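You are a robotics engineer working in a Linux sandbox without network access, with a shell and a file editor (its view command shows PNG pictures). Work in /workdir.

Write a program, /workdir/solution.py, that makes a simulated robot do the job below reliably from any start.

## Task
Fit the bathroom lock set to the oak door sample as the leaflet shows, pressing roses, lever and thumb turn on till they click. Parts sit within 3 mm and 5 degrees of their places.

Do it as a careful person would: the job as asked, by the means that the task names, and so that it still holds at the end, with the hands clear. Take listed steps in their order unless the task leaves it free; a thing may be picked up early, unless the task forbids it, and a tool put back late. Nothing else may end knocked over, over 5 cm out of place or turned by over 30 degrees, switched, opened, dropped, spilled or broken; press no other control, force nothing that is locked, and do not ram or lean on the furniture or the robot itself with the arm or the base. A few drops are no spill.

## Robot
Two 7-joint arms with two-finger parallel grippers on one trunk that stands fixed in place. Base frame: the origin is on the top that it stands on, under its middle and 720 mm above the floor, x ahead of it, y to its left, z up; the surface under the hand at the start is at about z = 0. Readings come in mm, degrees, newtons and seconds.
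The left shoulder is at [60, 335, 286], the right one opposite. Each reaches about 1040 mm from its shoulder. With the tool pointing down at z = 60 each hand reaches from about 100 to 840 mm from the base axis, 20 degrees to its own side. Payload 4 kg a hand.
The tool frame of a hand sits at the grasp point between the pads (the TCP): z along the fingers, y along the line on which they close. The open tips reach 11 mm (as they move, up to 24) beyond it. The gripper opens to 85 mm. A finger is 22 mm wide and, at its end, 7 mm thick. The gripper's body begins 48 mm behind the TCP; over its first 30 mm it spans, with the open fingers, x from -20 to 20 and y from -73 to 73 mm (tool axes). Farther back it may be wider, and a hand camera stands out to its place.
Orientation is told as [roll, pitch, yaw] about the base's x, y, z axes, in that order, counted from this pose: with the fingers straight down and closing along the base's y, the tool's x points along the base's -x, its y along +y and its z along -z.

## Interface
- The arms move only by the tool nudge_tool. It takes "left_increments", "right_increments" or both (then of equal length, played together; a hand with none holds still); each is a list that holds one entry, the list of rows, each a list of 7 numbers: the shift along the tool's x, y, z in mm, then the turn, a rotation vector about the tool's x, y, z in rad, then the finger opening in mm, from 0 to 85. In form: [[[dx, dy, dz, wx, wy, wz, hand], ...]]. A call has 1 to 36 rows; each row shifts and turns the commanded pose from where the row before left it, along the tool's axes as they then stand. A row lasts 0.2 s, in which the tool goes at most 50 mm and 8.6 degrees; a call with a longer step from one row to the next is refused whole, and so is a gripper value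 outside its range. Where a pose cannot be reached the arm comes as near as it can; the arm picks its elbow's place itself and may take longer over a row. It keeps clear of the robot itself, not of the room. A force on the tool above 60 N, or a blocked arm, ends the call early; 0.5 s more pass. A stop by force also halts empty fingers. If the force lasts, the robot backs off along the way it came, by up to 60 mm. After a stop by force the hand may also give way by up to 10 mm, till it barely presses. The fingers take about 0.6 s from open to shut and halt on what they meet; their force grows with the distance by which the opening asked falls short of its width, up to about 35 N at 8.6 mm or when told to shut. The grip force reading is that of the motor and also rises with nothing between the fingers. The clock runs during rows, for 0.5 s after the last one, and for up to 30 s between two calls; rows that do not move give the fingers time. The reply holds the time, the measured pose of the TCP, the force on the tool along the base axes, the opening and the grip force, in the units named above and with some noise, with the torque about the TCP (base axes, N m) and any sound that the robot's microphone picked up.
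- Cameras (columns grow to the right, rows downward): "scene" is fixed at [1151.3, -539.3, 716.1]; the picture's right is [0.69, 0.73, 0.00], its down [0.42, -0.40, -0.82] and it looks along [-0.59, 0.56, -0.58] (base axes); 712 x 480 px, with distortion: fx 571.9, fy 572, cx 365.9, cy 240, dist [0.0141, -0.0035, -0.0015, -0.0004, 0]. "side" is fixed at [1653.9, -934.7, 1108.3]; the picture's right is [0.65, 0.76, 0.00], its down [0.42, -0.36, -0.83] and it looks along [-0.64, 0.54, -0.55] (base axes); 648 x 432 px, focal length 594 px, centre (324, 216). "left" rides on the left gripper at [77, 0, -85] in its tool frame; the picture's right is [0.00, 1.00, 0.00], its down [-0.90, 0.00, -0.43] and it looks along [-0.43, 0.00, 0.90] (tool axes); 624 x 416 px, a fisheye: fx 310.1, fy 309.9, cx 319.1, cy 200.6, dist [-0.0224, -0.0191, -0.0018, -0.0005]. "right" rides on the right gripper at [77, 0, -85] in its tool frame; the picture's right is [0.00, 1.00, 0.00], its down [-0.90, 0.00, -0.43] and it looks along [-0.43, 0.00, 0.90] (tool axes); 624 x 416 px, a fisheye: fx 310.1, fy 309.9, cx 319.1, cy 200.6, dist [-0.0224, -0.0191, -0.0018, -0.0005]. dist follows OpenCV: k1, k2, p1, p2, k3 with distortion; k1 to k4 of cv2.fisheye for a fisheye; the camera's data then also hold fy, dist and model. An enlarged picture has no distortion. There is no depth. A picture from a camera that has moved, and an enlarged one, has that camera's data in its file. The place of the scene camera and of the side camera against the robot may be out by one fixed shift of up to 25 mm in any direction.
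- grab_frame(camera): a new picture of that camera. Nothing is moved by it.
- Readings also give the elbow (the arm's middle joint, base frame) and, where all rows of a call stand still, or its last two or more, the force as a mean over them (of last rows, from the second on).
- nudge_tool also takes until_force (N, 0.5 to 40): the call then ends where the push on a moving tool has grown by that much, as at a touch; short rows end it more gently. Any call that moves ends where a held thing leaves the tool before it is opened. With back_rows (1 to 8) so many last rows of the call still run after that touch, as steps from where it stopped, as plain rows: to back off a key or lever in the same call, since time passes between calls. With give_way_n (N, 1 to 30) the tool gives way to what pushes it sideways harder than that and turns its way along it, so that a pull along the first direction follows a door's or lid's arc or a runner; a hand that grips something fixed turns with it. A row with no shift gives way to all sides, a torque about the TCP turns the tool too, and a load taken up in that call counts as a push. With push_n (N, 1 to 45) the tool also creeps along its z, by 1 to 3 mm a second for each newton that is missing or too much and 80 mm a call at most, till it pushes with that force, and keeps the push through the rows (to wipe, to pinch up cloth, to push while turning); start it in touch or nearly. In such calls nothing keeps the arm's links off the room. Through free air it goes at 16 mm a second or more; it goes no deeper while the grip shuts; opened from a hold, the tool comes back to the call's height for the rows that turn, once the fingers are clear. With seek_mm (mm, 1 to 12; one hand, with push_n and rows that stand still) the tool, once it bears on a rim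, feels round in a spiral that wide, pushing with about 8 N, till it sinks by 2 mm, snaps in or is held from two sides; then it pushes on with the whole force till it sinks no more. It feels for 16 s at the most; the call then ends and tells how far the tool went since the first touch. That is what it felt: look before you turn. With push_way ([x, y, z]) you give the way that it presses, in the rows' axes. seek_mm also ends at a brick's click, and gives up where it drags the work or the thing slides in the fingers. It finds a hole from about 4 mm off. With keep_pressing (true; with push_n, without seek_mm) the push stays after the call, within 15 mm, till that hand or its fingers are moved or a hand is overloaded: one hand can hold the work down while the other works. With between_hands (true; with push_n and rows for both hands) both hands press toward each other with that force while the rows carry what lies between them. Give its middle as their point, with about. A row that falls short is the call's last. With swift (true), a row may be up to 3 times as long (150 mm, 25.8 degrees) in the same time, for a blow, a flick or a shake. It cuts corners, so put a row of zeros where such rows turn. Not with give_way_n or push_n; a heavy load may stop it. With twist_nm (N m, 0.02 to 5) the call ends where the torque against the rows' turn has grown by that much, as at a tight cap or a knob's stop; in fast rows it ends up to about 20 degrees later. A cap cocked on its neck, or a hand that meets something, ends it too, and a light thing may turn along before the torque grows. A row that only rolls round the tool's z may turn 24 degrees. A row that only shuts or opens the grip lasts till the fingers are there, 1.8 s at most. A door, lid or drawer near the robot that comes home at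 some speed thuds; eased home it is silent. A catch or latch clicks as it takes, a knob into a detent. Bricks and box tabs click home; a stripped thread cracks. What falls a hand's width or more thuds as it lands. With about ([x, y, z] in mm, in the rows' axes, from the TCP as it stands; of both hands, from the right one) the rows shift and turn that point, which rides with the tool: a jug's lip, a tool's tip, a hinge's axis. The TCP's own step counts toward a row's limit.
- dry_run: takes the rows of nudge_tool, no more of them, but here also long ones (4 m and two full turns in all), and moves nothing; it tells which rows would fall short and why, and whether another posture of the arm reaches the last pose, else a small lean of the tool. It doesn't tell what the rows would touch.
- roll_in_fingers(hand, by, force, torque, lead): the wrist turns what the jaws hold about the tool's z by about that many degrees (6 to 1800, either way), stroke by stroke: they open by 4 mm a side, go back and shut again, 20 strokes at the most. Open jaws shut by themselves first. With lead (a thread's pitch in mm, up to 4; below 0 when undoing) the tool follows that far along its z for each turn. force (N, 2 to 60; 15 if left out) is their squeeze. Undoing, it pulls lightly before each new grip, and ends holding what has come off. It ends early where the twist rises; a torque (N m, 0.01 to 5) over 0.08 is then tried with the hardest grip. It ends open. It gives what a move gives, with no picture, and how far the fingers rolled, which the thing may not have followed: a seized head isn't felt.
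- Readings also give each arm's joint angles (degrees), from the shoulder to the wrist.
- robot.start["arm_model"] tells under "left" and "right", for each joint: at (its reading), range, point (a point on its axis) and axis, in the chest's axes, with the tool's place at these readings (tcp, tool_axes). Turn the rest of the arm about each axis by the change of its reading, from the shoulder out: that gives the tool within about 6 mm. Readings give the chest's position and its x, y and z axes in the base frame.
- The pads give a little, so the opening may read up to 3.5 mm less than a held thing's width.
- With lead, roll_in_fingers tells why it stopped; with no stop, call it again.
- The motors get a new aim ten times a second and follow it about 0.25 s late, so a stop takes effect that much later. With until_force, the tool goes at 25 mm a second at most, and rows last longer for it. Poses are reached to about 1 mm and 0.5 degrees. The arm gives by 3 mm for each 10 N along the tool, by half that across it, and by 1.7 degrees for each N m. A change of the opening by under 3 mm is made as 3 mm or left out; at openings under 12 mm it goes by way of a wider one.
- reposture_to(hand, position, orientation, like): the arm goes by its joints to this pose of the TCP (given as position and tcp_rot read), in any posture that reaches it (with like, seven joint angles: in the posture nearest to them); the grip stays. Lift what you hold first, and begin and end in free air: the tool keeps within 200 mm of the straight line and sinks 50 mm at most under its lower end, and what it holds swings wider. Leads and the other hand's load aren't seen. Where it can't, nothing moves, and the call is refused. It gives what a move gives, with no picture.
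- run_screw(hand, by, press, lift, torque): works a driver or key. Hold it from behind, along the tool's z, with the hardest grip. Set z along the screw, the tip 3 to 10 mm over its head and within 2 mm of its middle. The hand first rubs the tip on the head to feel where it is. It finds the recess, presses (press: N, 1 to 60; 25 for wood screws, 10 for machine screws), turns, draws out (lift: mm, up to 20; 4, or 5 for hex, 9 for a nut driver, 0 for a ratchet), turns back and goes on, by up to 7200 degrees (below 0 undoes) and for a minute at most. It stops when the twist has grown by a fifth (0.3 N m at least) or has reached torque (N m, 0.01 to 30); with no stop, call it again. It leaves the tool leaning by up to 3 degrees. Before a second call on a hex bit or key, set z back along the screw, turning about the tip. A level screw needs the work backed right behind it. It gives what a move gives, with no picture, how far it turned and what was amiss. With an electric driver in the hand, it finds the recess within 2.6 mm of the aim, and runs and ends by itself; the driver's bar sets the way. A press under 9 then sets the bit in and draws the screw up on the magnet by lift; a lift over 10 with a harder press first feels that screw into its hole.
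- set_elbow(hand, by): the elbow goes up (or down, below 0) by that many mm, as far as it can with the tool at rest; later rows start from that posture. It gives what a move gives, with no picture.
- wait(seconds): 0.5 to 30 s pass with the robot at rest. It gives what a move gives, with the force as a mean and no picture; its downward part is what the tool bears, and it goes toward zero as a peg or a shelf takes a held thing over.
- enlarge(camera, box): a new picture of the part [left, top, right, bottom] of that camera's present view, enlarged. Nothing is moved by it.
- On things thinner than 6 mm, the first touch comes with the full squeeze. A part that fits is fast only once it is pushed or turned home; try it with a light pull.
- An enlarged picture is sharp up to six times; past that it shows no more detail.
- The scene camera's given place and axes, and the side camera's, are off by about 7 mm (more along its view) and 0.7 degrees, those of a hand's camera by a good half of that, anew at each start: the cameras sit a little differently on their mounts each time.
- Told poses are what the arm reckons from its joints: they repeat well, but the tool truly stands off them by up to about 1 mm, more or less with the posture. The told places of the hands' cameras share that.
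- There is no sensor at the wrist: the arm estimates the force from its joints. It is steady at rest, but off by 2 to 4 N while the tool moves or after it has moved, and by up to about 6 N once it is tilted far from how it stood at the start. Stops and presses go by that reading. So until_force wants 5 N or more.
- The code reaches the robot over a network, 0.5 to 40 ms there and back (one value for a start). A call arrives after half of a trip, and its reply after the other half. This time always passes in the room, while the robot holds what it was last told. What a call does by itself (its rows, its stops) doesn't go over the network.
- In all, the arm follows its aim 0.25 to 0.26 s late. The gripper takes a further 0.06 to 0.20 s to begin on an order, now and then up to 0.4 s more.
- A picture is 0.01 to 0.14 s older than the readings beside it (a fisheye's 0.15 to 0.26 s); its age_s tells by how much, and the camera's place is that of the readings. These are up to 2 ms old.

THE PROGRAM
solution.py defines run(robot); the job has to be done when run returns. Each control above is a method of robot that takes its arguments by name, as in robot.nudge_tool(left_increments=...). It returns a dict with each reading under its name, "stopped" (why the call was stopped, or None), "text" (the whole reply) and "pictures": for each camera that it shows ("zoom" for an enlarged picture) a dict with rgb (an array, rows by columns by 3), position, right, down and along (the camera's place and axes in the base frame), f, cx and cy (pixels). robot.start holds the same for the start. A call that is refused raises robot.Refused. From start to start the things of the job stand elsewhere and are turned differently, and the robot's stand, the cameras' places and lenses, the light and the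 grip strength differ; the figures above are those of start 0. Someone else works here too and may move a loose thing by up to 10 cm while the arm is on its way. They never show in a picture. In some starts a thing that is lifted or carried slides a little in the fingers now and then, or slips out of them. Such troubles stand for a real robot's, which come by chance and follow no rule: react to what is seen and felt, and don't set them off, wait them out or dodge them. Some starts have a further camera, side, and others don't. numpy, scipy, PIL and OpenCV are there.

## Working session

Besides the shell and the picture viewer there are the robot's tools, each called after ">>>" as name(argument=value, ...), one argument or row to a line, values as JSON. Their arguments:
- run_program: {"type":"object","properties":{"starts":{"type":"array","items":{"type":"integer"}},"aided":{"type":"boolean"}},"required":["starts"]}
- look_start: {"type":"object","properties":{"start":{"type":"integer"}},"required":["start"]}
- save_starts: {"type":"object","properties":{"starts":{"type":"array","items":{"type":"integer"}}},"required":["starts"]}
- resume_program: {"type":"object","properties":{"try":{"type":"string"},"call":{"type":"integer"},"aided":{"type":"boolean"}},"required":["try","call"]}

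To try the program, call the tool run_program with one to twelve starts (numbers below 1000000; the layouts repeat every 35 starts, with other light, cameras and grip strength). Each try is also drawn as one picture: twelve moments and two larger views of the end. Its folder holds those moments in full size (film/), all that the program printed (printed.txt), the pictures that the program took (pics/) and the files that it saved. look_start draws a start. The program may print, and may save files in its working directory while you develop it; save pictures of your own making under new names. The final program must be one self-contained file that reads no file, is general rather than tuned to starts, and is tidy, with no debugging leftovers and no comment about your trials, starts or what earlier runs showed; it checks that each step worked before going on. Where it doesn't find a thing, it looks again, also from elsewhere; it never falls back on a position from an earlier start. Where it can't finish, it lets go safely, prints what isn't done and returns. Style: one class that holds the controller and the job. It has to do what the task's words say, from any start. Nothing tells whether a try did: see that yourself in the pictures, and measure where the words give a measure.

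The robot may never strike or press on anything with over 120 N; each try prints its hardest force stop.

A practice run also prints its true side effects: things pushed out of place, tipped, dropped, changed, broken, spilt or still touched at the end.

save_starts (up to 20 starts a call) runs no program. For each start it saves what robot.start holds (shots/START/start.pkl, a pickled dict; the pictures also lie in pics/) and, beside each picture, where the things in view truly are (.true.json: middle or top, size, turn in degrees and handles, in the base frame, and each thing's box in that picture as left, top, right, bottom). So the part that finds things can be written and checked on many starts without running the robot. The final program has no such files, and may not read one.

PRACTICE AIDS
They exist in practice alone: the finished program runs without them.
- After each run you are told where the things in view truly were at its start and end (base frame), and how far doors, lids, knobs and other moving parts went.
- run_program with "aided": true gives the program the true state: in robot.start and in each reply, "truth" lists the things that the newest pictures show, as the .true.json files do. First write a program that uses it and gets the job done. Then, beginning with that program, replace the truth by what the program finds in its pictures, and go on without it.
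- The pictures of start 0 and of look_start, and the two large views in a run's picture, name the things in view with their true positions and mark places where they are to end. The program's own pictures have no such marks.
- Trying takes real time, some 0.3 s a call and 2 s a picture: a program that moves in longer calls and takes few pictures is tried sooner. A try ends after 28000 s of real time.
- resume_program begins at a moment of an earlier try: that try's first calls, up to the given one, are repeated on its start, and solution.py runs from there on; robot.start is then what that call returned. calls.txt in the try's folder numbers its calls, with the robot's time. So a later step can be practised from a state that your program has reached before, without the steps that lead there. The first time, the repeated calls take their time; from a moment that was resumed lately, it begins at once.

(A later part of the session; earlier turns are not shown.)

```bash
cd /workdir && ls -la . src dev && wc -l src/*.py
```

```text
.:
total 56
drwxr-xr-x  9 agent agent 4096 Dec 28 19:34 .
drwxr-xr-x 22 root  root  4096 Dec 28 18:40 ..
drwxr-xr-x  2 agent agent 4096 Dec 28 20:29 dev
-rw-r--r--  1 agent agent  750 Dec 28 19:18 mont.py
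drwxr-xr-x  2 agent agent 4096 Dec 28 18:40 pics
drwxr-xr-x 18 agent agent 4096 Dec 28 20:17 runs
drwxr-xr-x 42 agent agent 4096 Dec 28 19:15 shots
-rw-r--r--  1 agent agent 8510 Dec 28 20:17 solution.py
drwxr-xr-x  2 agent agent 4096 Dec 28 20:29 src
drwxr-xr-x  3 agent agent 4096 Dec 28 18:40 start0
drwxr-xr-x  2 agent agent 4096 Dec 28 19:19 v

dev:
total 148
drwxr-xr-x 2 agent agent  4096 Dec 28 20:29 .
drwxr-xr-x 9 agent agent  4096 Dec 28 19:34 ..
-rw-r--r-- 1 agent agent 47422 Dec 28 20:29 all.py
-rw-r--r-- 1 agent agent  2850 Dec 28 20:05 base.py
-rw-r--r-- 1 agent agent  2611 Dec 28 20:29 collect.py
-rw-r--r-- 1 agent agent  3632 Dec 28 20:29 dv.py
-rw-r--r-- 1 agent agent   819 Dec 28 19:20 e1.py
-rw-r--r-- 1 agent agent  1227 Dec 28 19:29 e2.py
-rw-r--r-- 1 agent agent  1997 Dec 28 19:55 e3.py
-rw-r--r-- 1 agent agent  1642 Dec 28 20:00 e4.py
-rw-r--r-- 1 agent agent  1812 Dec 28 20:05 e5.py
-rw-r--r-- 1 agent agent  1705 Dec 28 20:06 e5b.py
-rw-r--r-- 1 agent agent  2256 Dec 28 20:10 e6.py
-rw-r--r-- 1 agent agent  1963 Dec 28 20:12 e6b.py
-rw-r--r-- 1 agent agent   553 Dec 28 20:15 e7.py
-rw-r--r-- 1 agent agent  2346 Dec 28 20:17 e8.py
-rw-r--r-- 1 agent agent  1520 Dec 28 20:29 fake.py
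-rw-r--r-- 1 agent agent   440 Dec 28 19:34 fix0.pkl
-rw-r--r-- 1 agent agent   440 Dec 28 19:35 fix1.pkl
-rw-r--r-- 1 agent agent   747 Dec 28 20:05 h0.py
-rw-r--r-- 1 agent agent  2567 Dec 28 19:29 kin0.py
-rw-r--r-- 1 agent agent  2564 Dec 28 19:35 m1.py
-rw-r--r-- 1 agent agent  1969 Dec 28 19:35 m2.py
-rw-r--r-- 1 agent agent  1866 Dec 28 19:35 m3.py
-rw-r--r-- 1 agent agent  1581 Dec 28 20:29 t.py
-rw-r--r-- 1 agent agent   808 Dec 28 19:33 tri.py

src:
total 68
drwxr-xr-x 2 agent agent  4096 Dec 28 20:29 .
drwxr-xr-x 9 agent agent  4096 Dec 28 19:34 ..
-rw-r--r-- 1 agent agent  9059 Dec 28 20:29 10_geom.py
-rw-r--r-- 1 agent agent  7102 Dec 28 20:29 20_models.py
-rw-r--r-- 1 agent agent  5068 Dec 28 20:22 25_kin.py
-rw-r--r-- 1 agent agent  6140 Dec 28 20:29 30_vision.py
-rw-r--r-- 1 agent agent  3855 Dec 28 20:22 35_find.py
-rw-r--r-- 1 agent agent 10826 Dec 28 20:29 50_robot.py
-rw-r--r-- 1 agent agent  5372 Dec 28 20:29 60_look.py
  232 src/10_geom.py
  149 src/20_models.py
  101 src/25_kin.py
  125 src/30_vision.py
   81 src/35_find.py
  219 src/50_robot.py
   94 src/60_look.py
 1001 total
```

```bash
cd /workdir && cat src/10_geom.py src/20_models.py
```

```text
from collections import namedtuple
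from functools import lru_cache
from itertools import product
from types import SimpleNamespace

import cv2
import numpy as np
from scipy.spatial.transform import Rotation

X, Y, Z = np.eye(3)
inv = np.linalg.inv
norm = np.linalg.norm


# ---------------------------------------------------------------- poses (4 x 4, mm)

def unit(v):
    v = np.asarray(v, float)
    return v / np.maximum(norm(v, axis=-1, keepdims=True), 1e-9)


def pose(position=(0, 0, 0), axes=np.eye(3)):
    m = np.eye(4)
    m[:3, :3], m[:3, 3] = axes, position
    return m


def shift(x=0.0, y=0.0, z=0.0):
    return pose((x, y, z))


def turn(axis, degrees):
    return pose(axes=cv2.Rodrigues(unit(axis) * np.radians(degrees))[0])


def twist(six):
    """A pose from a shift in mm and a rotation vector in degrees."""
    return pose(six[:3], cv2.Rodrigues(np.radians(six[3:6]))[0])


def untwist(m):
    return np.r_[m[:3, 3], Rotation.from_matrix(m[:3, :3]).as_rotvec(degrees=True)]


def euler_angles(m):
    """Roll, pitch and yaw in degrees."""
    yaw = np.degrees(np.arctan2(m[1, 0], m[0, 0]))
    rest = turn(Z, -yaw) @ m
    return np.degrees([np.arctan2(-rest[1, 2], rest[1, 1]), np.arctan2(-rest[2, 0], rest[0, 0]), np.radians(yaw)]).tolist()


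def frame(position, z, y):
    """The pose with that z axis and its y axis as near to y as can be."""
    z = unit(z)
    x = unit(np.cross(y, z))
    return pose(position, np.c_[x, np.cross(z, x), z])


def moved(m, points):
    return np.asarray(points, float) @ m[:3, :3].T + m[:3, 3]


def carried(poses, points):
    """The points under each of many poses."""
    return np.asarray(points, float) @ poses[..., :3, :3].swapaxes(-1, -2) + poses[..., None, :3, 3]


def apart(a, b):
    """Distance and angle between two poses."""
    six = untwist(inv(a) @ b)
    return norm(six[:3]), norm(six[3:])


# ---------------------------------------------------------------- solids and their edges

Solid = namedtuple('Solid', 'frame half fillet round')


def box(xs, ys, zs, fillet=0.0):
    bounds = np.array([xs, ys, zs], float)
    return Solid(pose(bounds.mean(1)), np.ptp(bounds, axis=1) / 2, fillet, False)


def rod(a, b, radius, fillet=0.0):
    a, b = np.array(a, float), np.array(b, float)
    across = Y if abs(unit(b - a)[1]) < 0.9 else X
    half = np.array([radius, radius, norm(b - a) / 2])
    return Solid(frame((a + b) / 2, b - a, across), half, fillet, True)


def placed(m, solids):
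    return [s._replace(frame=m @ s.frame) for s in solids]


def distance(solids, points):
    """Signed distance from each point to the nearest of the solids."""
    points = np.asarray(points, np.float32)
    nearest = np.full(points.shape[:-1], 1e4, np.float32)
    flat = points.reshape(-1, 3).T
    for s in solids:
        back = inv(s.frame).astype(np.float32)
        q = np.abs(back[:3, :3] @ flat + back[:3, 3:])
        if s.round:
            q = np.stack([np.hypot(q[0], q[1]), q[2]])
        q -= (s.half[-len(q):, None] - s.fillet).astype(np.float32)
        d = np.sqrt((np.maximum(q, 0) ** 2).sum(0)) + np.minimum(q.max(0), 0) - s.fillet
        nearest = np.minimum(nearest, d.reshape(nearest.shape))
    return nearest


def clearance(solids, points, horizon=70.0):
    """Like distance, but it stops counting at the horizon and so can skip far solids."""
    flat = np.reshape(points, (-1, 3))
    low, high = flat.min(0) - horizon, flat.max(0) + horizon
    near = [s for s in solids
            if (np.abs(s.frame[:3, 3] - (low + high) / 2) < np.abs(s.frame[:3, :3]) @ s.half + (high - low) / 2).all()]
    return np.minimum(distance(near, points), horizon)


def balls(solids, size):
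    """Rows of centre and radius, of balls that cover the solids."""
    found = []
    for s in solids:
        counts = np.ceil(2 * s.half / size).astype(int)
        counts[:2] = 1 if s.round else counts[:2]
        cell = s.half / counts
        centres = np.array(list(product(*(c * np.arange(1 - n, n, 2) for c, n in zip(cell, counts)))))
        found.append(np.c_[moved(s.frame, centres), np.full(len(centres), norm(cell[s.round:]))])
    return np.concatenate(found)


def hidden(solids, points, eye, start=0.8):
    """Which points have one of the solids between them and the eye."""
    blocked = np.zeros(len(points), bool)
    for s in solids:
        back = inv(s.frame)
        p = moved(back, points)
        d = moved(back, eye) - p
        length = norm(d, axis=1)
        d = np.where(np.abs(d) < 1e-6, 1e-6, d) / length[:, None]
        half = s.half - 0.1 - 0.35 * s.fillet
        a, b = (-half - p) / d, (half - p) / d
        near, far = np.minimum(a, b).max(1), np.maximum(a, b).min(1)
        if s.round:
            dd, pd = (d[:, :2] ** 2).sum(1), (p[:, :2] * d[:, :2]).sum(1)
            inside = pd ** 2 - dd * ((p[:, :2] ** 2).sum(1) - half[0] ** 2)
            root = np.sqrt(np.maximum(inside, 0))
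            near, far = np.maximum(near, (-pd - root) / dd), np.minimum(far, (-pd + root) / dd)
        blocked |= np.maximum(near, start) < np.minimum(far, length)
    return blocked


def skin(solids, step):
    """Points on the outside of the solids and their normals."""
    found = []
    for s in solids:
        grid = [np.linspace(-h, h, int(np.ceil(2 * h / step)) + 1) for h in s.half]
        if s.round:
            p = np.array([(r * np.cos(a), r * np.sin(a), z) for r in np.arange(s.half[0], 0, -step)
                          for a in np.linspace(0, 2 * np.pi, max(6, int(7 * r / step)), endpoint=False)
                          for z in (grid[2] if r == s.half[0] else grid[2][[0, -1]])])
        else:
            faces = [np.meshgrid(*(g[[0, -1]] if i == k else g for i, g in enumerate(grid))) for k in range(3)]
            p = np.unique(np.concatenate([np.reshape(f, (3, -1)).T for f in faces]), axis=0)
        p = moved(s.frame, p)
        d = distance([s], p)
        normal = unit(np.stack([distance([s], p + e) - distance([s], p - e) for e in 0.2 * np.eye(3)], 1))
        found.append(np.c_[p - normal * d[:, None], normal])
    found = np.concatenate(found)
    return found[distance(solids, found[:, :3]) > -0.05]


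# An edge sample is a row: point, tangent, the two neighbouring normals, radius.
# With a radius it lies on the axis of a rounded surface and shows only as an outline.

def line(a, b, n1, n2, radius=0.0, step=1.5):
    a, b = np.array(a, float), np.array(b, float)
    count = max(3, int(norm(b - a) / step))
    at = (np.arange(count) + 1) / (count + 1)
    return np.c_[a + at[:, None] * (b - a), np.tile(np.r_[unit(b - a), n1, n2, radius], (count, 1))]


def circle(centre, normal, radius, rim=False, step=1.5):
    """A circle on a face; a rim also shows when only the wall below it does."""
    axes = frame(centre, normal, Y if abs(normal[1]) < 0.9 else X)[:3, :3]
    a = np.linspace(0, 2 * np.pi, max(12, int(2 * np.pi * radius / step)), endpoint=False)
    out = np.c_[np.cos(a), np.sin(a), 0 * a] @ axes.T
    face = np.tile(normal, (len(a), 1))
    return np.c_[centre + radius * out, np.cross(normal, out), face, out if rim else face, 0 * a]


def rectangle(centre, u, v, step=1.5):
    """A rectangle with the half sides u and v on the face whose normal is u x v."""
    n = unit(np.cross(u, v))
    c = [centre + a * u + b * v for a, b in ((-1, -1), (1, -1), (1, 1), (-1, 1))]
    return np.concatenate([line(c[i - 1], c[i], n, n, step=step) for i in range(4)])


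def edges_of(s, step=1.5):
    inner = s.half - s.fillet
    if s.round:
        parts = [line(-inner[2] * Z, inner[2] * Z, 0 * Z, 0 * Z, s.half[0], step / 2)]
        if not s.fillet:
            parts += [circle(k * s.half[2] * Z, k * Z, s.half[0], True, step) for k in (1, -1)]
    else:
        parts = []
        for i, j, k in product(range(3), (1, -1), (1, -1)):
            along, n1, n2 = np.roll(np.eye(3), -i, 0) * [[1], [j], [k]]
            middle = (n1 + n2) * inner
            parts.append(line(middle - along * inner, middle + along * inner, n1, n2, s.fillet, step))
    rows = np.concatenate(parts)
    rows[:, :12] = (rows[:, :12].reshape(-1, 3) @ s.frame[:3, :3].T).reshape(-1, 12)
    rows[:, :3] += s.frame[:3, 3]
    return rows


def visible_edges(model, eye, screens=()):
    """Points and tangents of the model's edges as seen from the eye (all in the model's axes)."""
    p, t, n1, n2 = (model.edges[:, i:i + 3] for i in (0, 3, 6, 9))
    radius = model.edges[:, 12]
    sight = unit(eye - p)
    side = unit(np.cross(t, sight))
    wedge = n1 + n2
    alternate = 1 - 2 * (np.arange(len(p)) % 2)
    side *= np.where(wedge.any(1), np.sign((side * wedge).sum(1)), alternate)[:, None]
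    outline = np.minimum((side * n1).sum(1), (side * n2).sum(1)) >= 0
    facing = np.maximum((sight * n1).sum(1), (sight * n2).sum(1)) > 0.12
    keep = np.where(radius > 0, outline, facing) & (np.abs((sight * t).sum(1)) < 0.97)
    p = p + radius[:, None] * side
    index = np.flatnonzero(keep)
    index = index[~hidden(list(model.solids) + list(screens), p[index], eye)]
    return p[index], t[index], index


# ---------------------------------------------------------------- the things, measured in mm
# Door axes: origin on the table under the middle of the mortised edge, y into the door.

DOOR_TOP, MORTISE_Z, BACKSET, ROSE_TOP = 66.0, 44.0, 57.0, 75.0
LATCH_X, BOLT_X, LUG_X = -45.0, 40.0, 19.0


def shape(solids, edges, **more):
    points = skin(solids, 3.0 if max(s.half.max() for s in solids) < 80 else 12.0)
    middle = (points[:, :3].min(0) + points[:, :3].max(0)) / 2
    return SimpleNamespace(solids=solids, edges=np.concatenate(edges), points=points[:, :3], normals=points[:, 3:],
                           middle=middle, radius=norm(points[:, :3] - middle, axis=1).max(), **more)


def door_shape():
    body = box((-100, 100), (0, 130), (22, DOOR_TOP))
    edges = [edges_of(body, 3)]
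    for x, recess in ((LATCH_X, 29.3), (BOLT_X, 22.8)):
        edges += [circle(np.array([x + dx, BACKSET, DOOR_TOP]), Z, r, step=1)
                  for dx, r in ((0, 7.7), (LUG_X, 3.05), (-LUG_X, 3.05))]
        edges.append(rectangle(np.array([x, 0, MORTISE_Z]), recess * X, 13.25 * Z, 3))
    return shape([body], edges)


def tube_shape(plate, tongue, tongue_fillet, ring, square, colour):
    """Latch or bolt: origin in the middle of the faceplate's front, y along the body."""
    solids = [box((-10, 10), (3, 73), (-8, 8)), box((-plate, plate), (0, 3), (-12.5, 12.5), 0.8),
              box((-8, 8), (-tongue, 1), (-5.5, 5.5), tongue_fillet)]
    edges = [edges_of(s, 1.2) for s in solids]
    for up in (1, -1):
        follower = np.array([0, BACKSET, 8.0 * up])
        edges += [circle(follower, up * Z, 8.15, step=0.8), circle(follower, up * Z, ring, step=1.2),
                  rectangle(follower, up * square * X, square * Y, 1.0)]
    return shape(solids, edges, colour=colour, lean=25)


def spindle_shape(half, length, colour):
    """Origin in the middle of the lower end."""
    bar = box((-half, half), (-half, half), (0, length))
    return shape([bar], [edges_of(bar, 0.8)], colour=colour, lean=180)


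def rose_shape():
    """Origin in the middle of the underside, the two lugs along x."""
    disc = rod((0, 0, 0), (0, 0, 8), 26)
    lugs = [rod((x, 0, -9), (x, 0, 0), 2.75) for x in (-LUG_X, LUG_X)]
    faces = [circle(9 * Z, Z, 25, step=1.2), circle(9 * Z, Z, 8.45, step=0.8), circle(0 * Z, -Z, 8.45, step=0.8)]
    rose = shape([disc] + lugs, [edges_of(disc, 1.5)] + faces, colour='steel', lean=30)
    solid = norm(rose.points[:, :2], axis=1) > 8.5
    rose.points, rose.normals = rose.points[solid], rose.normals[solid]
    rose.lugs = SimpleNamespace(solids=rose.solids, edges=np.concatenate([edges_of(s, 0.7) for s in lugs]))
    return rose


def socket_parts(square, hub_radius, hub_top):
    solids = [rod((0, 0, 1), (0, 0, 5), 8), rod((0, 0, 5), (0, 0, hub_top), hub_radius)]
    edges = [edges_of(s, 1.0) for s in solids]
    return solids, edges + [circle(0 * Z, -Z, 7.1, step=1.0), rectangle(0 * Z, square * Y, square * X, 0.5)]


def lever_shape():
    """Origin in the mouth of the socket, the grip along y."""
    solids, edges = socket_parts(4.35, 10.5, 27)
    bend = [(0, 10 - 10 * np.cos(a), 30.5 + 10 * np.sin(a)) for a in np.radians([0, 30, 60, 90])]
    spine = [(0, 0, 27)] + bend + [(0, 115, 40.5)]
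    for a, b in zip(spine, spine[1:]):
        solids.append(rod(a, b, 9))
        edges.append(line(a, b, 0 * Z, 0 * Z, 9, 0.7))
    return shape(solids, edges + [circle(np.array(spine[-1]), Y, 9, True, 1.0)], colour='steel', lean=180)


def thumb_turn_shape():
    """Origin in the mouth of the socket, the wing along y."""
    solids, edges = socket_parts(3.4, 11.5, 18)
    wing = box((-4.5, 4.5), (-18, 18), (16, 33), 3)
    return shape(solids + [wing], edges + [edges_of(wing, 0.6)], colour='steel', lean=180)


def leaflet_shape():
    """The stand is a tent; its printed side faces -y."""
    foot, ridge, back = np.array([0, -96.0, 0]), np.array([0, 38.0, 265]), np.array([0, 96.0, 0])
    sheets = [Solid(frame((a + b) / 2, b - a, X), np.array([1, 210, norm(b - a) / 2]), 0.0, False)
              for a, b in ((foot, ridge), (back, ridge))]
    sheets += [box((-210, 210), (-96 + 0.5 * z, 96 - 0.22 * z), (0, z)) for z in (60, 120, 180)]
    return shape(sheets, [rectangle((foot + ridge) / 2 + 1.2 * Z, 210 * X, (ridge - foot) / 2, 4)])


DOOR, LEAFLET = door_shape(), leaflet_shape()
BOARDS = [box((-355, -155), (-30, 95), (0, 6)), box((155, 355), (-50, 105), (0, 14))]
PLINTH = box((-125, 125), (10, 130), (0, 22))
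FIXTURES = DOOR.solids + BOARDS + [
    PLINTH, box((-340, -310), (-15, 81), (6, 26)), box((-274, -260), (0, 60), (6, 14)),
    box((-194, -180), (0, 60), (6, 14)), box((318, 342), (66, 82), (14, 45)),
    box((262, 268), (-18, -12), (14, 26)), box((326, 334), (-24, -16), (14, 26))]
STATION = shape(DOOR.solids + BOARDS + [PLINTH], [DOOR.edges] + [edges_of(s, 6) for s in BOARDS + [PLINTH]])
LADDER = box((-420, 420), (372, 900), (-700, 1500))
LEAFLET_ZONE = box((40, 600), (105, 380), (0, 270))
SHAPES = {'latch': tube_shape(28.5, 11, 2.5, 6.2, 4.5, 'steel'), 'bolt': tube_shape(22, 2, 0.6, 4.8, 3.5, 'brass'),
          'thick spindle': spindle_shape(4, 80, 'steel'), 'thin spindle': spindle_shape(3, 72, 'brass'),
          'rose': rose_shape(), 'lever': lever_shape(), 'thumb turn': thumb_turn_shape()}
SPINDLE_RACK = {'thick spindle': shift(-325, 65, 6), 'thin spindle': shift(-325, 0, 6)}


def shape_of(name):
    return SHAPES['rose' if name.endswith('rose') else name]


# The robot: its mast and arm columns in the base frame, a hand in the tool frame.

DOWN = np.diag([-1.0, 1.0, -1.0, 1.0])
MAST = [rod((0, 0, 0), (0, 0, 50), 47), box((-100, 68), (-30, 30), (45, 128)), rod((5, 0, 100), (-200, 0, 900), 20)]
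ARM_RADIUS, OPEN = 50.0, 85.0


def tip_reach(gap):
    """How far the fingertips stand beyond the grasp point."""
    return np.sqrt(57.5 ** 2 - (gap / 2 - 5.7) ** 2) - 33.1


@lru_cache
def fingers(gap):
    tip, solids = tip_reach(gap), []
    for k in (1, -1):
        def span(a, b):
            return sorted((k * (gap / 2 + a), k * (gap / 2 + b)))
        solids += [box((-11, 11), span(0, 7.5), (tip - 38, tip)), box((-9, 9), span(7, 14), (tip - 40, tip - 6)),
                   box((-19, 19), span(2, 16), (tip - 52, tip - 37)),
                   rod((0, k * (gap / 2 + 21), tip - 47), (0, k * (53 + gap / 11), -62 - 0.3 * gap), 12)]
        solids += [rod((x, k * (gap / 2 + 8), tip - 44), (x, k * 13, -77), 7) for x in (-12, 12)]
    return solids


PALM = [box((-20, 20), (-42, 42), (-98, -62)), rod((0, 0, -95), (0, 0, -200), 39), box((62, 92), (-13, 13), (-110, -79)),
        box((35, 65), (-8, 8), (-118, -96)), box((-53, -26), (-18, 18), (-118, -78)), box((30, 74), (-46, 46), (-162, -126))]



@lru_cache
def hand_balls(gap):
    return balls(fingers(gap) + PALM, 27)


@lru_cache
def hand_skin(gap):
    """Points on a hand: fine on the fingers' ends, coarser farther back."""
    fine, coarse = skin(fingers(gap), 4)[:, :3], skin(fingers(gap) + PALM, 13)[:, :3]
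    return np.concatenate([fine[fine[:, 2] > tip_reach(gap) - 26], coarse[coarse[:, 2] <= tip_reach(gap) - 26]])
```

```bash
cd /workdir && cat src/25_kin.py src/50_robot.py
```

```text
# ---------------------------------------------------------------- arm kinematics (degrees)

def arm_chain(model, chest):
    axes = unit(model['axis'])
    cross = np.array([np.cross(np.eye(3), a) for a in axes])
    low, high = np.array(model['range']).T
    tool_axes = Rotation.from_matrix(np.array(model['tool_axes']).T).as_matrix()
    return SimpleNamespace(zero=np.array(model['at']), axes=axes, points=np.add(model['point'], chest), cross=cross,
                           square=cross @ cross, low=low, high=high, tool=pose(np.add(model['tcp'], chest), tool_axes))


def forward(chain, q):
    """Tool poses, joint points and joint axes for many postures."""
    angle = np.radians(q - chain.zero)[:, :, None, None]
    turns = np.eye(3) + np.sin(angle) * chain.cross + (1 - np.cos(angle)) * chain.square
    m = np.tile(np.eye(4), (len(q), 1, 1))
    points, axes = np.empty((2, len(q), 7, 3))
    for i in range(7):
        points[:, i] = m[:, :3, :3] @ chain.points[i] + m[:, :3, 3]
        axes[:, i] = m[:, :3, :3] @ chain.axes[i]
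        m[:, :3, :3] = m[:, :3, :3] @ turns[:, i]
        m[:, :3, 3] = points[:, i] - m[:, :3, :3] @ chain.points[i]
    return m @ chain.tool, points, axes


def limit_room(chain, q):
    return np.minimum(q - chain.low, chain.high - q)


def inverse(chain, goals, q, rounds=30, comfort=True):
    """Postures that reach the goals from the seeds q, and which of them got there.
    With comfort, the spare freedom lifts the elbow and keeps the joints off their ends."""
    q = np.array(q, float)
    for k in range(rounds + 1):
        tool, points, axes = forward(chain, q)
        spin = Rotation.from_matrix(goals[..., :3, :3] @ tool[:, :3, :3].transpose(0, 2, 1))
        error = np.c_[(goals[..., :3, 3] - tool[:, :3, 3]) / 300, spin.as_rotvec()]
        if k == rounds:
            return q, (norm(error, axis=1) < 0.004) & (limit_room(chain, q).min(1) > 3)
        jt = np.concatenate([np.cross(axes, tool[:, None, :3, 3] - points) / 300, axes], 2)
        wish = np.zeros_like(q)
        if comfort and 4 < k < rounds - 5:
            inward = np.sign(chain.low + chain.high - 2 * q)
            wish = 0.45 * inward * np.clip(1 - limit_room(chain, q) / 35, 0, 1.2) ** 2
            wish[:, :3] += np.cross(axes[:, :3], points[:, 3:4] - points[:, :3])[:, :, 2] / 900
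        j = jt.transpose(0, 2, 1)
        step = wish + (jt @ np.linalg.solve(j @ jt + 5e-4 * np.eye(6), error[..., None] - j @ wish[..., None]))[..., 0]
        q += np.degrees(step / np.maximum(1, np.abs(step).max(1, keepdims=True) / 0.6))
        q[:, 3] = np.maximum(q[:, 3], 6)
        if comfort:
            q = (q + 180) % 360 - 180


def seeds(chain, goals, now):
    """For each goal: the present posture, and elbow-up ones with the wrist bent either way."""
    wrist = goals[:, :3, 3] - 310 * goals[:, :3, 2] - chain.points[0]
    heading = np.degrees(np.arctan2(wrist[:, 1], wrist[:, 0])) * chain.axes[0, 2]
    found = [np.tile(now, (len(goals), 1))]
    for swing, bend in ((0, 60), (0, -60), (35, 60), (-35, 60)):
        found.append(np.tile([0.0, 25, swing, 95, 0, bend, 0], (len(goals), 1)))
        found[-1][:, 0] = heading - 0.7 * swing * chain.axes[0, 2] * chain.axes[2, 2] / abs(chain.axes[2, 2])
    return np.stack(found, 1)


def strain(chain, q):
    """How awkward postures are: joints near their ends, a stretched arm, a low or swung elbow."""
    _, points, _ = forward(chain, q)
    shoulder, elbow, wrist = points[:, 1], points[:, 3], points[:, 5]
    flat = np.abs(unit(np.cross(elbow - shoulder, wrist - shoulder))[:, 2])
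    ends = (np.clip(1 - limit_room(chain, q) / 28, 0, 1) ** 2).sum(1)
    return 5 * ends + 1.5 * flat ** 2 + np.clip((330 - elbow[:, 2]) / 60, 0, None) + (np.abs(q[:, 4]) > 130)


def arm_balls(points):
    """Centres of balls that cover upper arm, forearm and wrist, from the joint points."""
    chain = [(1, 3, 6), (3, 5, 6), (5, 6, 3)]
    return np.concatenate([points[:, a, None] + np.linspace(0, 1, n + 1)[1:, None]
                           * (points[:, b] - points[:, a])[:, None] for a, b, n in chain], 1)


def between(a, b, step=45.0, degrees=8.0):
    """Poses on the straight way from a (left out) to b."""
    spin = untwist(inv(a) @ b)[3:]
    way = b[:3, 3] - a[:3, 3]
    count = int(max(1, np.ceil(norm(way) / step), np.ceil(norm(spin) / degrees)))
    return [pose(way * k / count) @ a @ twist(np.r_[0, 0, 0, spin * k / count]) for k in range(1, count + 1)]


def follow(chain, q, start, goal):
    """The postures in which straight moves from the start poses leave the arm, and which can be made."""
    count = len(between(start[0], goal[0], 30))
    spin = Rotation.from_matrix(goal[:, :3, :3] @ start[:, :3, :3].swapaxes(1, 2)).as_rotvec()
    good = np.ones(len(q), bool)
    for share in np.arange(1, count + 1) / count:
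        step = start + share * (goal - start)
        step[:, :3, :3] = Rotation.from_rotvec(share * spin).as_matrix() @ start[:, :3, :3]
        q, reached = inverse(chain, step, q, 3, False)
        good &= reached
    return q, good


# ---------------------------------------------------------------- the controller and the job

HANDS = ('left', 'right')
OTHER = dict(zip(HANDS, HANDS[::-1]))
CLUTTER = 45.0
BEHIND = box((-900, -190), (-900, 900), (-700, 1500))


class Setback(Exception):
    """A step did not work out."""


class LockFitter:
    def __init__(self, robot):
        self.robot, self.now = robot, robot.start
        self.random = np.random.default_rng(0)
        self.chains = {h: arm_chain(self.now['arm_model'][h], self.now['chest position']) for h in HANDS}
        self.cameras = {name: as_view(p, told_camera(p)) for name, p in self.now['pictures'].items()}
        self.mounts = {h: inv(self.tool(h)) @ self.cameras[h].camera for h in HANDS}
        self.fixes = {name: np.eye(4) for name in self.cameras}
        self.aims = {h: self.tool(h) for h in HANDS}
        self.openings = {h: OPEN for h in HANDS}
        self.loads = {h: None for h in HANDS}
        self.margin = 50.0
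        self.sounds = []
        self.door = self.leaflet = None
        self.parts, self.fitted = {}, []

    # ------------------------------------------------------------ readings

    def call(self, control, **arguments):
        reply = getattr(self.robot, control)(**arguments)
        if 'left_position' in reply:
            self.now = reply
        if reply.get('heard'):
            self.sounds.append(str(reply['heard']))
        return reply

    def tool(self, hand):
        axes = Rotation.from_euler('xyz', self.now[hand + '_tcp_rot'], degrees=True).as_matrix()
        return pose(self.now[hand + '_position'], axes) @ DOWN

    def joints(self, hand):
        return np.array(self.now[hand + '_joint angles'], float)

    def gap(self, hand):
        return self.now[hand + '_finger_gap']

    # ------------------------------------------------------------ what is in the way

    def furniture(self):
        leaflet = placed(self.door, [LEAFLET_ZONE]) if self.leaflet is None else placed(self.leaflet, LEAFLET.solids)
        return placed(self.door, FIXTURES + [LADDER]) + leaflet + MAST + [BEHIND]

    def things(self, *without):
        held = [load.name for load in self.loads.values() if load]
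        return [s for name, m in self.parts.items() if name not in (*without, *held)
                for s in placed(m, shape_of(name).solids)]

    def hand_solids(self, hand):
        return placed(self.tool(hand), fingers(round(self.gap(hand))) + PALM)

    def arm_solids(self, hand, q=None):
        """An arm with its column, hand and load, as it stands or in the posture q."""
        tools, points, _ = forward(self.chains[hand], np.array([self.joints(hand) if q is None else q]))
        p, load = points[0], self.loads[hand]
        solids = placed(tools[0], fingers(round(self.gap(hand))) + PALM)
        solids += placed(tools[0] @ load.pose, shape_of(load.name).solids) if load else []
        for a, b in ((p[0] * (1, 1, 0), p[1]), (p[1], p[3]), (p[3], p[5]), (p[5], p[6])):
            end = ARM_RADIUS * unit(b - a)
            solids.append(rod(a - end, b + end, ARM_RADIUS, ARM_RADIUS - 5))
        return solids

    def arm_room(self, hand, q, other):
        """How far the links keep from the surroundings, the other arm and their own hand."""
        tools, points, _ = forward(self.chains[hand], q)
        centres = arm_balls(points)
        room = np.minimum(clearance(self.furniture() + other, centres, 130), centres[..., 2] - CLUTTER) - ARM_RADIUS
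        column = points[:, 1, None] * np.c_[np.ones((5, 2)), np.linspace(0.2, 1, 5)]
        own = np.concatenate([column, centres[:, :5]], 1)
        palm = carried(tools, [(0, 0, -30), (30, 0, -110), (0, 0, -190), (0, 0, -300)])
        return np.minimum(room.min(1), norm(own[:, :, None] - palm[:, None], axis=3).min((1, 2)) - 125)

    def hand_room(self, hand, tools, other):
        """How far the hand and its load keep from everything, loose things on the table included."""
        cover, load = hand_balls(round(self.gap(hand))), self.loads[hand]
        if load:
            cover = np.concatenate([cover, balls(placed(load.pose, shape_of(load.name).solids), 20)])
        centres = carried(tools, cover[:, :3])
        room = np.minimum(clearance(self.furniture() + self.things() + other, centres, 110), centres[..., 2] - CLUTTER)
        return (room - cover[:, 3]).min(1)

    def room(self, hand, q):
        other = self.arm_solids(OTHER[hand])
        tools = forward(self.chains[hand], q)[0]
        return np.minimum(self.arm_room(hand, q, other), self.hand_room(hand, tools, other))

    # ------------------------------------------------------------ moving

    def postures(self, hand, goals, other=None):
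        """The best posture for each tool pose, and its cost (infinite where there is none)."""
        chain, now = self.chains[hand], self.joints(hand)
        starts = seeds(chain, goals, now)
        q, reached = inverse(chain, np.repeat(goals, starts.shape[1], 0), starts.reshape(-1, 7))
        cost = np.full(len(q), np.inf)
        if reached.any():
            found = q[reached]
            room = self.arm_room(hand, found, self.arm_solids(OTHER[hand]) if other is None else other)
            effort = strain(chain, found) + np.abs(found - now).max(1) / 150 + ramp(room, 45, 15)
            cost[reached] = np.where(room > 15, effort, np.inf)
        pick = np.arange(len(goals)) * starts.shape[1] + cost.reshape(len(goals), -1).argmin(1)
        return q[pick], cost[pick]

    def route(self, hand, goal):
        """Postures that lead to the goal with room to spare, along straight lines in joint space."""
        chain, start = self.chains[hand], self.joints(hand)
        ends = np.array([start, goal])
        at_ends = self.room(hand, ends) - 3

        def free(q):
            needed = (at_ends + 0.7 * np.abs(q[:, None] - ends).max(2)).min(1)
            return self.room(hand, q) >= np.minimum(needed, self.margin)

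        def linked(a, b):
            way = np.linspace(a, b, int(np.abs(b - a) @ (0.4, 0.4, 0.3, 0.35, 0.2, 0.2, 0.1)) + 3)
            return free(way[::4]).all() and free(way).all()

        if linked(start, goal):
            return [goal]
        from_start, to_goal = [], []
        for spread in (8, 16, 28, 45):
            vias = start + self.random.uniform(0, 1, (200, 1)) * (goal - start) + self.random.normal(0, spread, (200, 7))
            vias = vias[(limit_room(chain, vias).min(1) > 8) & (strain(chain, vias) < 6)]
            vias = vias[free(vias)] if len(vias) else vias
            for via in sorted(vias, key=lambda v: norm(v - ends, axis=1).sum())[:30]:
                first, second = linked(start, via), linked(via, goal)
                if first and second:
                    return [via, goal]
                from_start += [via] * bool(first)
                to_goal += [via] * bool(second)
            for a, b in sorted(product(from_start, to_goal), key=lambda pair: norm(pair[0] - pair[1]))[:25]:
                if linked(a, b):
                    return [a, b, goal]
        raise Setback(f'the {hand} arm finds no free way')

    def swing(self, hand, q, goal=None):
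        """Goes straight in joint space, in as many pieces as the robot's own limits for that ask."""
        way = np.linspace(self.joints(hand), q, 21)
        tools = forward(self.chains[hand], way)[0]
        track = tools[:, :3, 3]
        if min(track[[0, -1], 2]) - track[:, 2].min() > 35 or norm(track - np.linspace(track[0], track[-1], 21), axis=1).max() > 150:
            self.swing(hand, way[10])
            return self.swing(hand, q, goal)
        goal = tools[-1] if goal is None else goal
        try:
            reply = self.call('reposture_to', hand=hand, position=goal[:3, 3].tolist(), like=q.tolist(),
                              orientation=euler_angles(goal @ DOWN))
        except self.robot.Refused as refusal:
            raise Setback(f'the {hand} arm may not go there: {refusal}')
        self.aims[hand] = goal
        self.arrive(hand, reply)

    def arrive(self, hand, reply):
        """Checks a move through free air, and keeps the reckoned commanded pose true."""
        off = untwist(inv(self.aims[hand]) @ self.tool(hand))
        close = not reply['stopped'] and norm(off[:3]) < 2.5 and norm(off[3:]) < 1.5
        self.aims[hand] = self.aims[hand] @ twist(0.3 * off) if close else self.tool(hand)
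        if reply['stopped'] or norm(off[:3]) > 25 or norm(off[3:]) > 6:
            raise Setback(f"the {hand} hand did not arrive: {reply['stopped'] or 'it fell short'}")
        return close

    def travel(self, hand, q, goal=None):
        way = self.route(hand, q)
        for via in way[:-1]:
            self.swing(hand, via)
        self.swing(hand, q, goal)

    def rows(self, hand, goals, step=45.0, **options):
        """One nudge_tool call that runs straight from goal to goal."""
        poses = [self.aims[hand]]
        for goal in goals:
            poses += between(poses[-1], goal, max(step, norm(goal[:3, 3] - poses[-1][:3, 3]) * len(goals) / 34))
        steps = [untwist(inv(a) @ b) for a, b in zip(poses, poses[1:])]
        table = [[*s[:3].tolist(), *np.radians(s[3:]).tolist(), float(self.openings[hand])] for s in steps]
        self.aims[hand] = poses[-1]
        return self.call('nudge_tool', **{hand + '_increments': [table]}, **options)

    def move(self, hand, *goals, step=40.0):
        if not self.arrive(hand, self.rows(hand, goals, step)):
            self.arrive(hand, self.rows(hand, goals[-1:], step))

    def feel(self, hand, goal, force, step=4.0):
        """Moves until the push has grown by the force, and tells whether it did."""
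        start = self.aims[hand]
        touched = bool(self.rows(hand, [goal], step, until_force=force)['stopped'])
        if touched:
            way = goal[:3, 3] - start[:3, 3]
            share = (self.tool(hand) - start)[:3, 3] @ way / (way @ way)
            self.aims[hand] = pose(share * way) @ start @ twist(np.r_[0, 0, 0, share * untwist(inv(start) @ goal)[3:]])
        return touched

    def jaws(self, hand, opening):
        self.openings[hand] = min(opening, OPEN)
        self.rows(hand, [self.aims[hand]])
        return self.gap(hand)

    def rest_posture(self, hand):
        """Folded back over its own shoulder, or as near to that as the surroundings allow."""
        q = np.tile([0.0, -20, 0, 104, 0, 96, np.clip(self.joints(hand)[6], -90, 90)], (5, 1))
        q[:, 0] = np.arange(0, 50, 10) * (1 if hand == 'left' else -1)
        room = np.minimum(self.arm_room(hand, q, []), self.hand_room(hand, forward(self.chains[hand], q)[0], []))
        return q[np.minimum(room, 20).argmax()]

    def rest(self, hand):
        q = self.rest_posture(hand)
        if np.abs(q - self.joints(hand))[:6].max() > 12:
            self.travel(hand, q)
```

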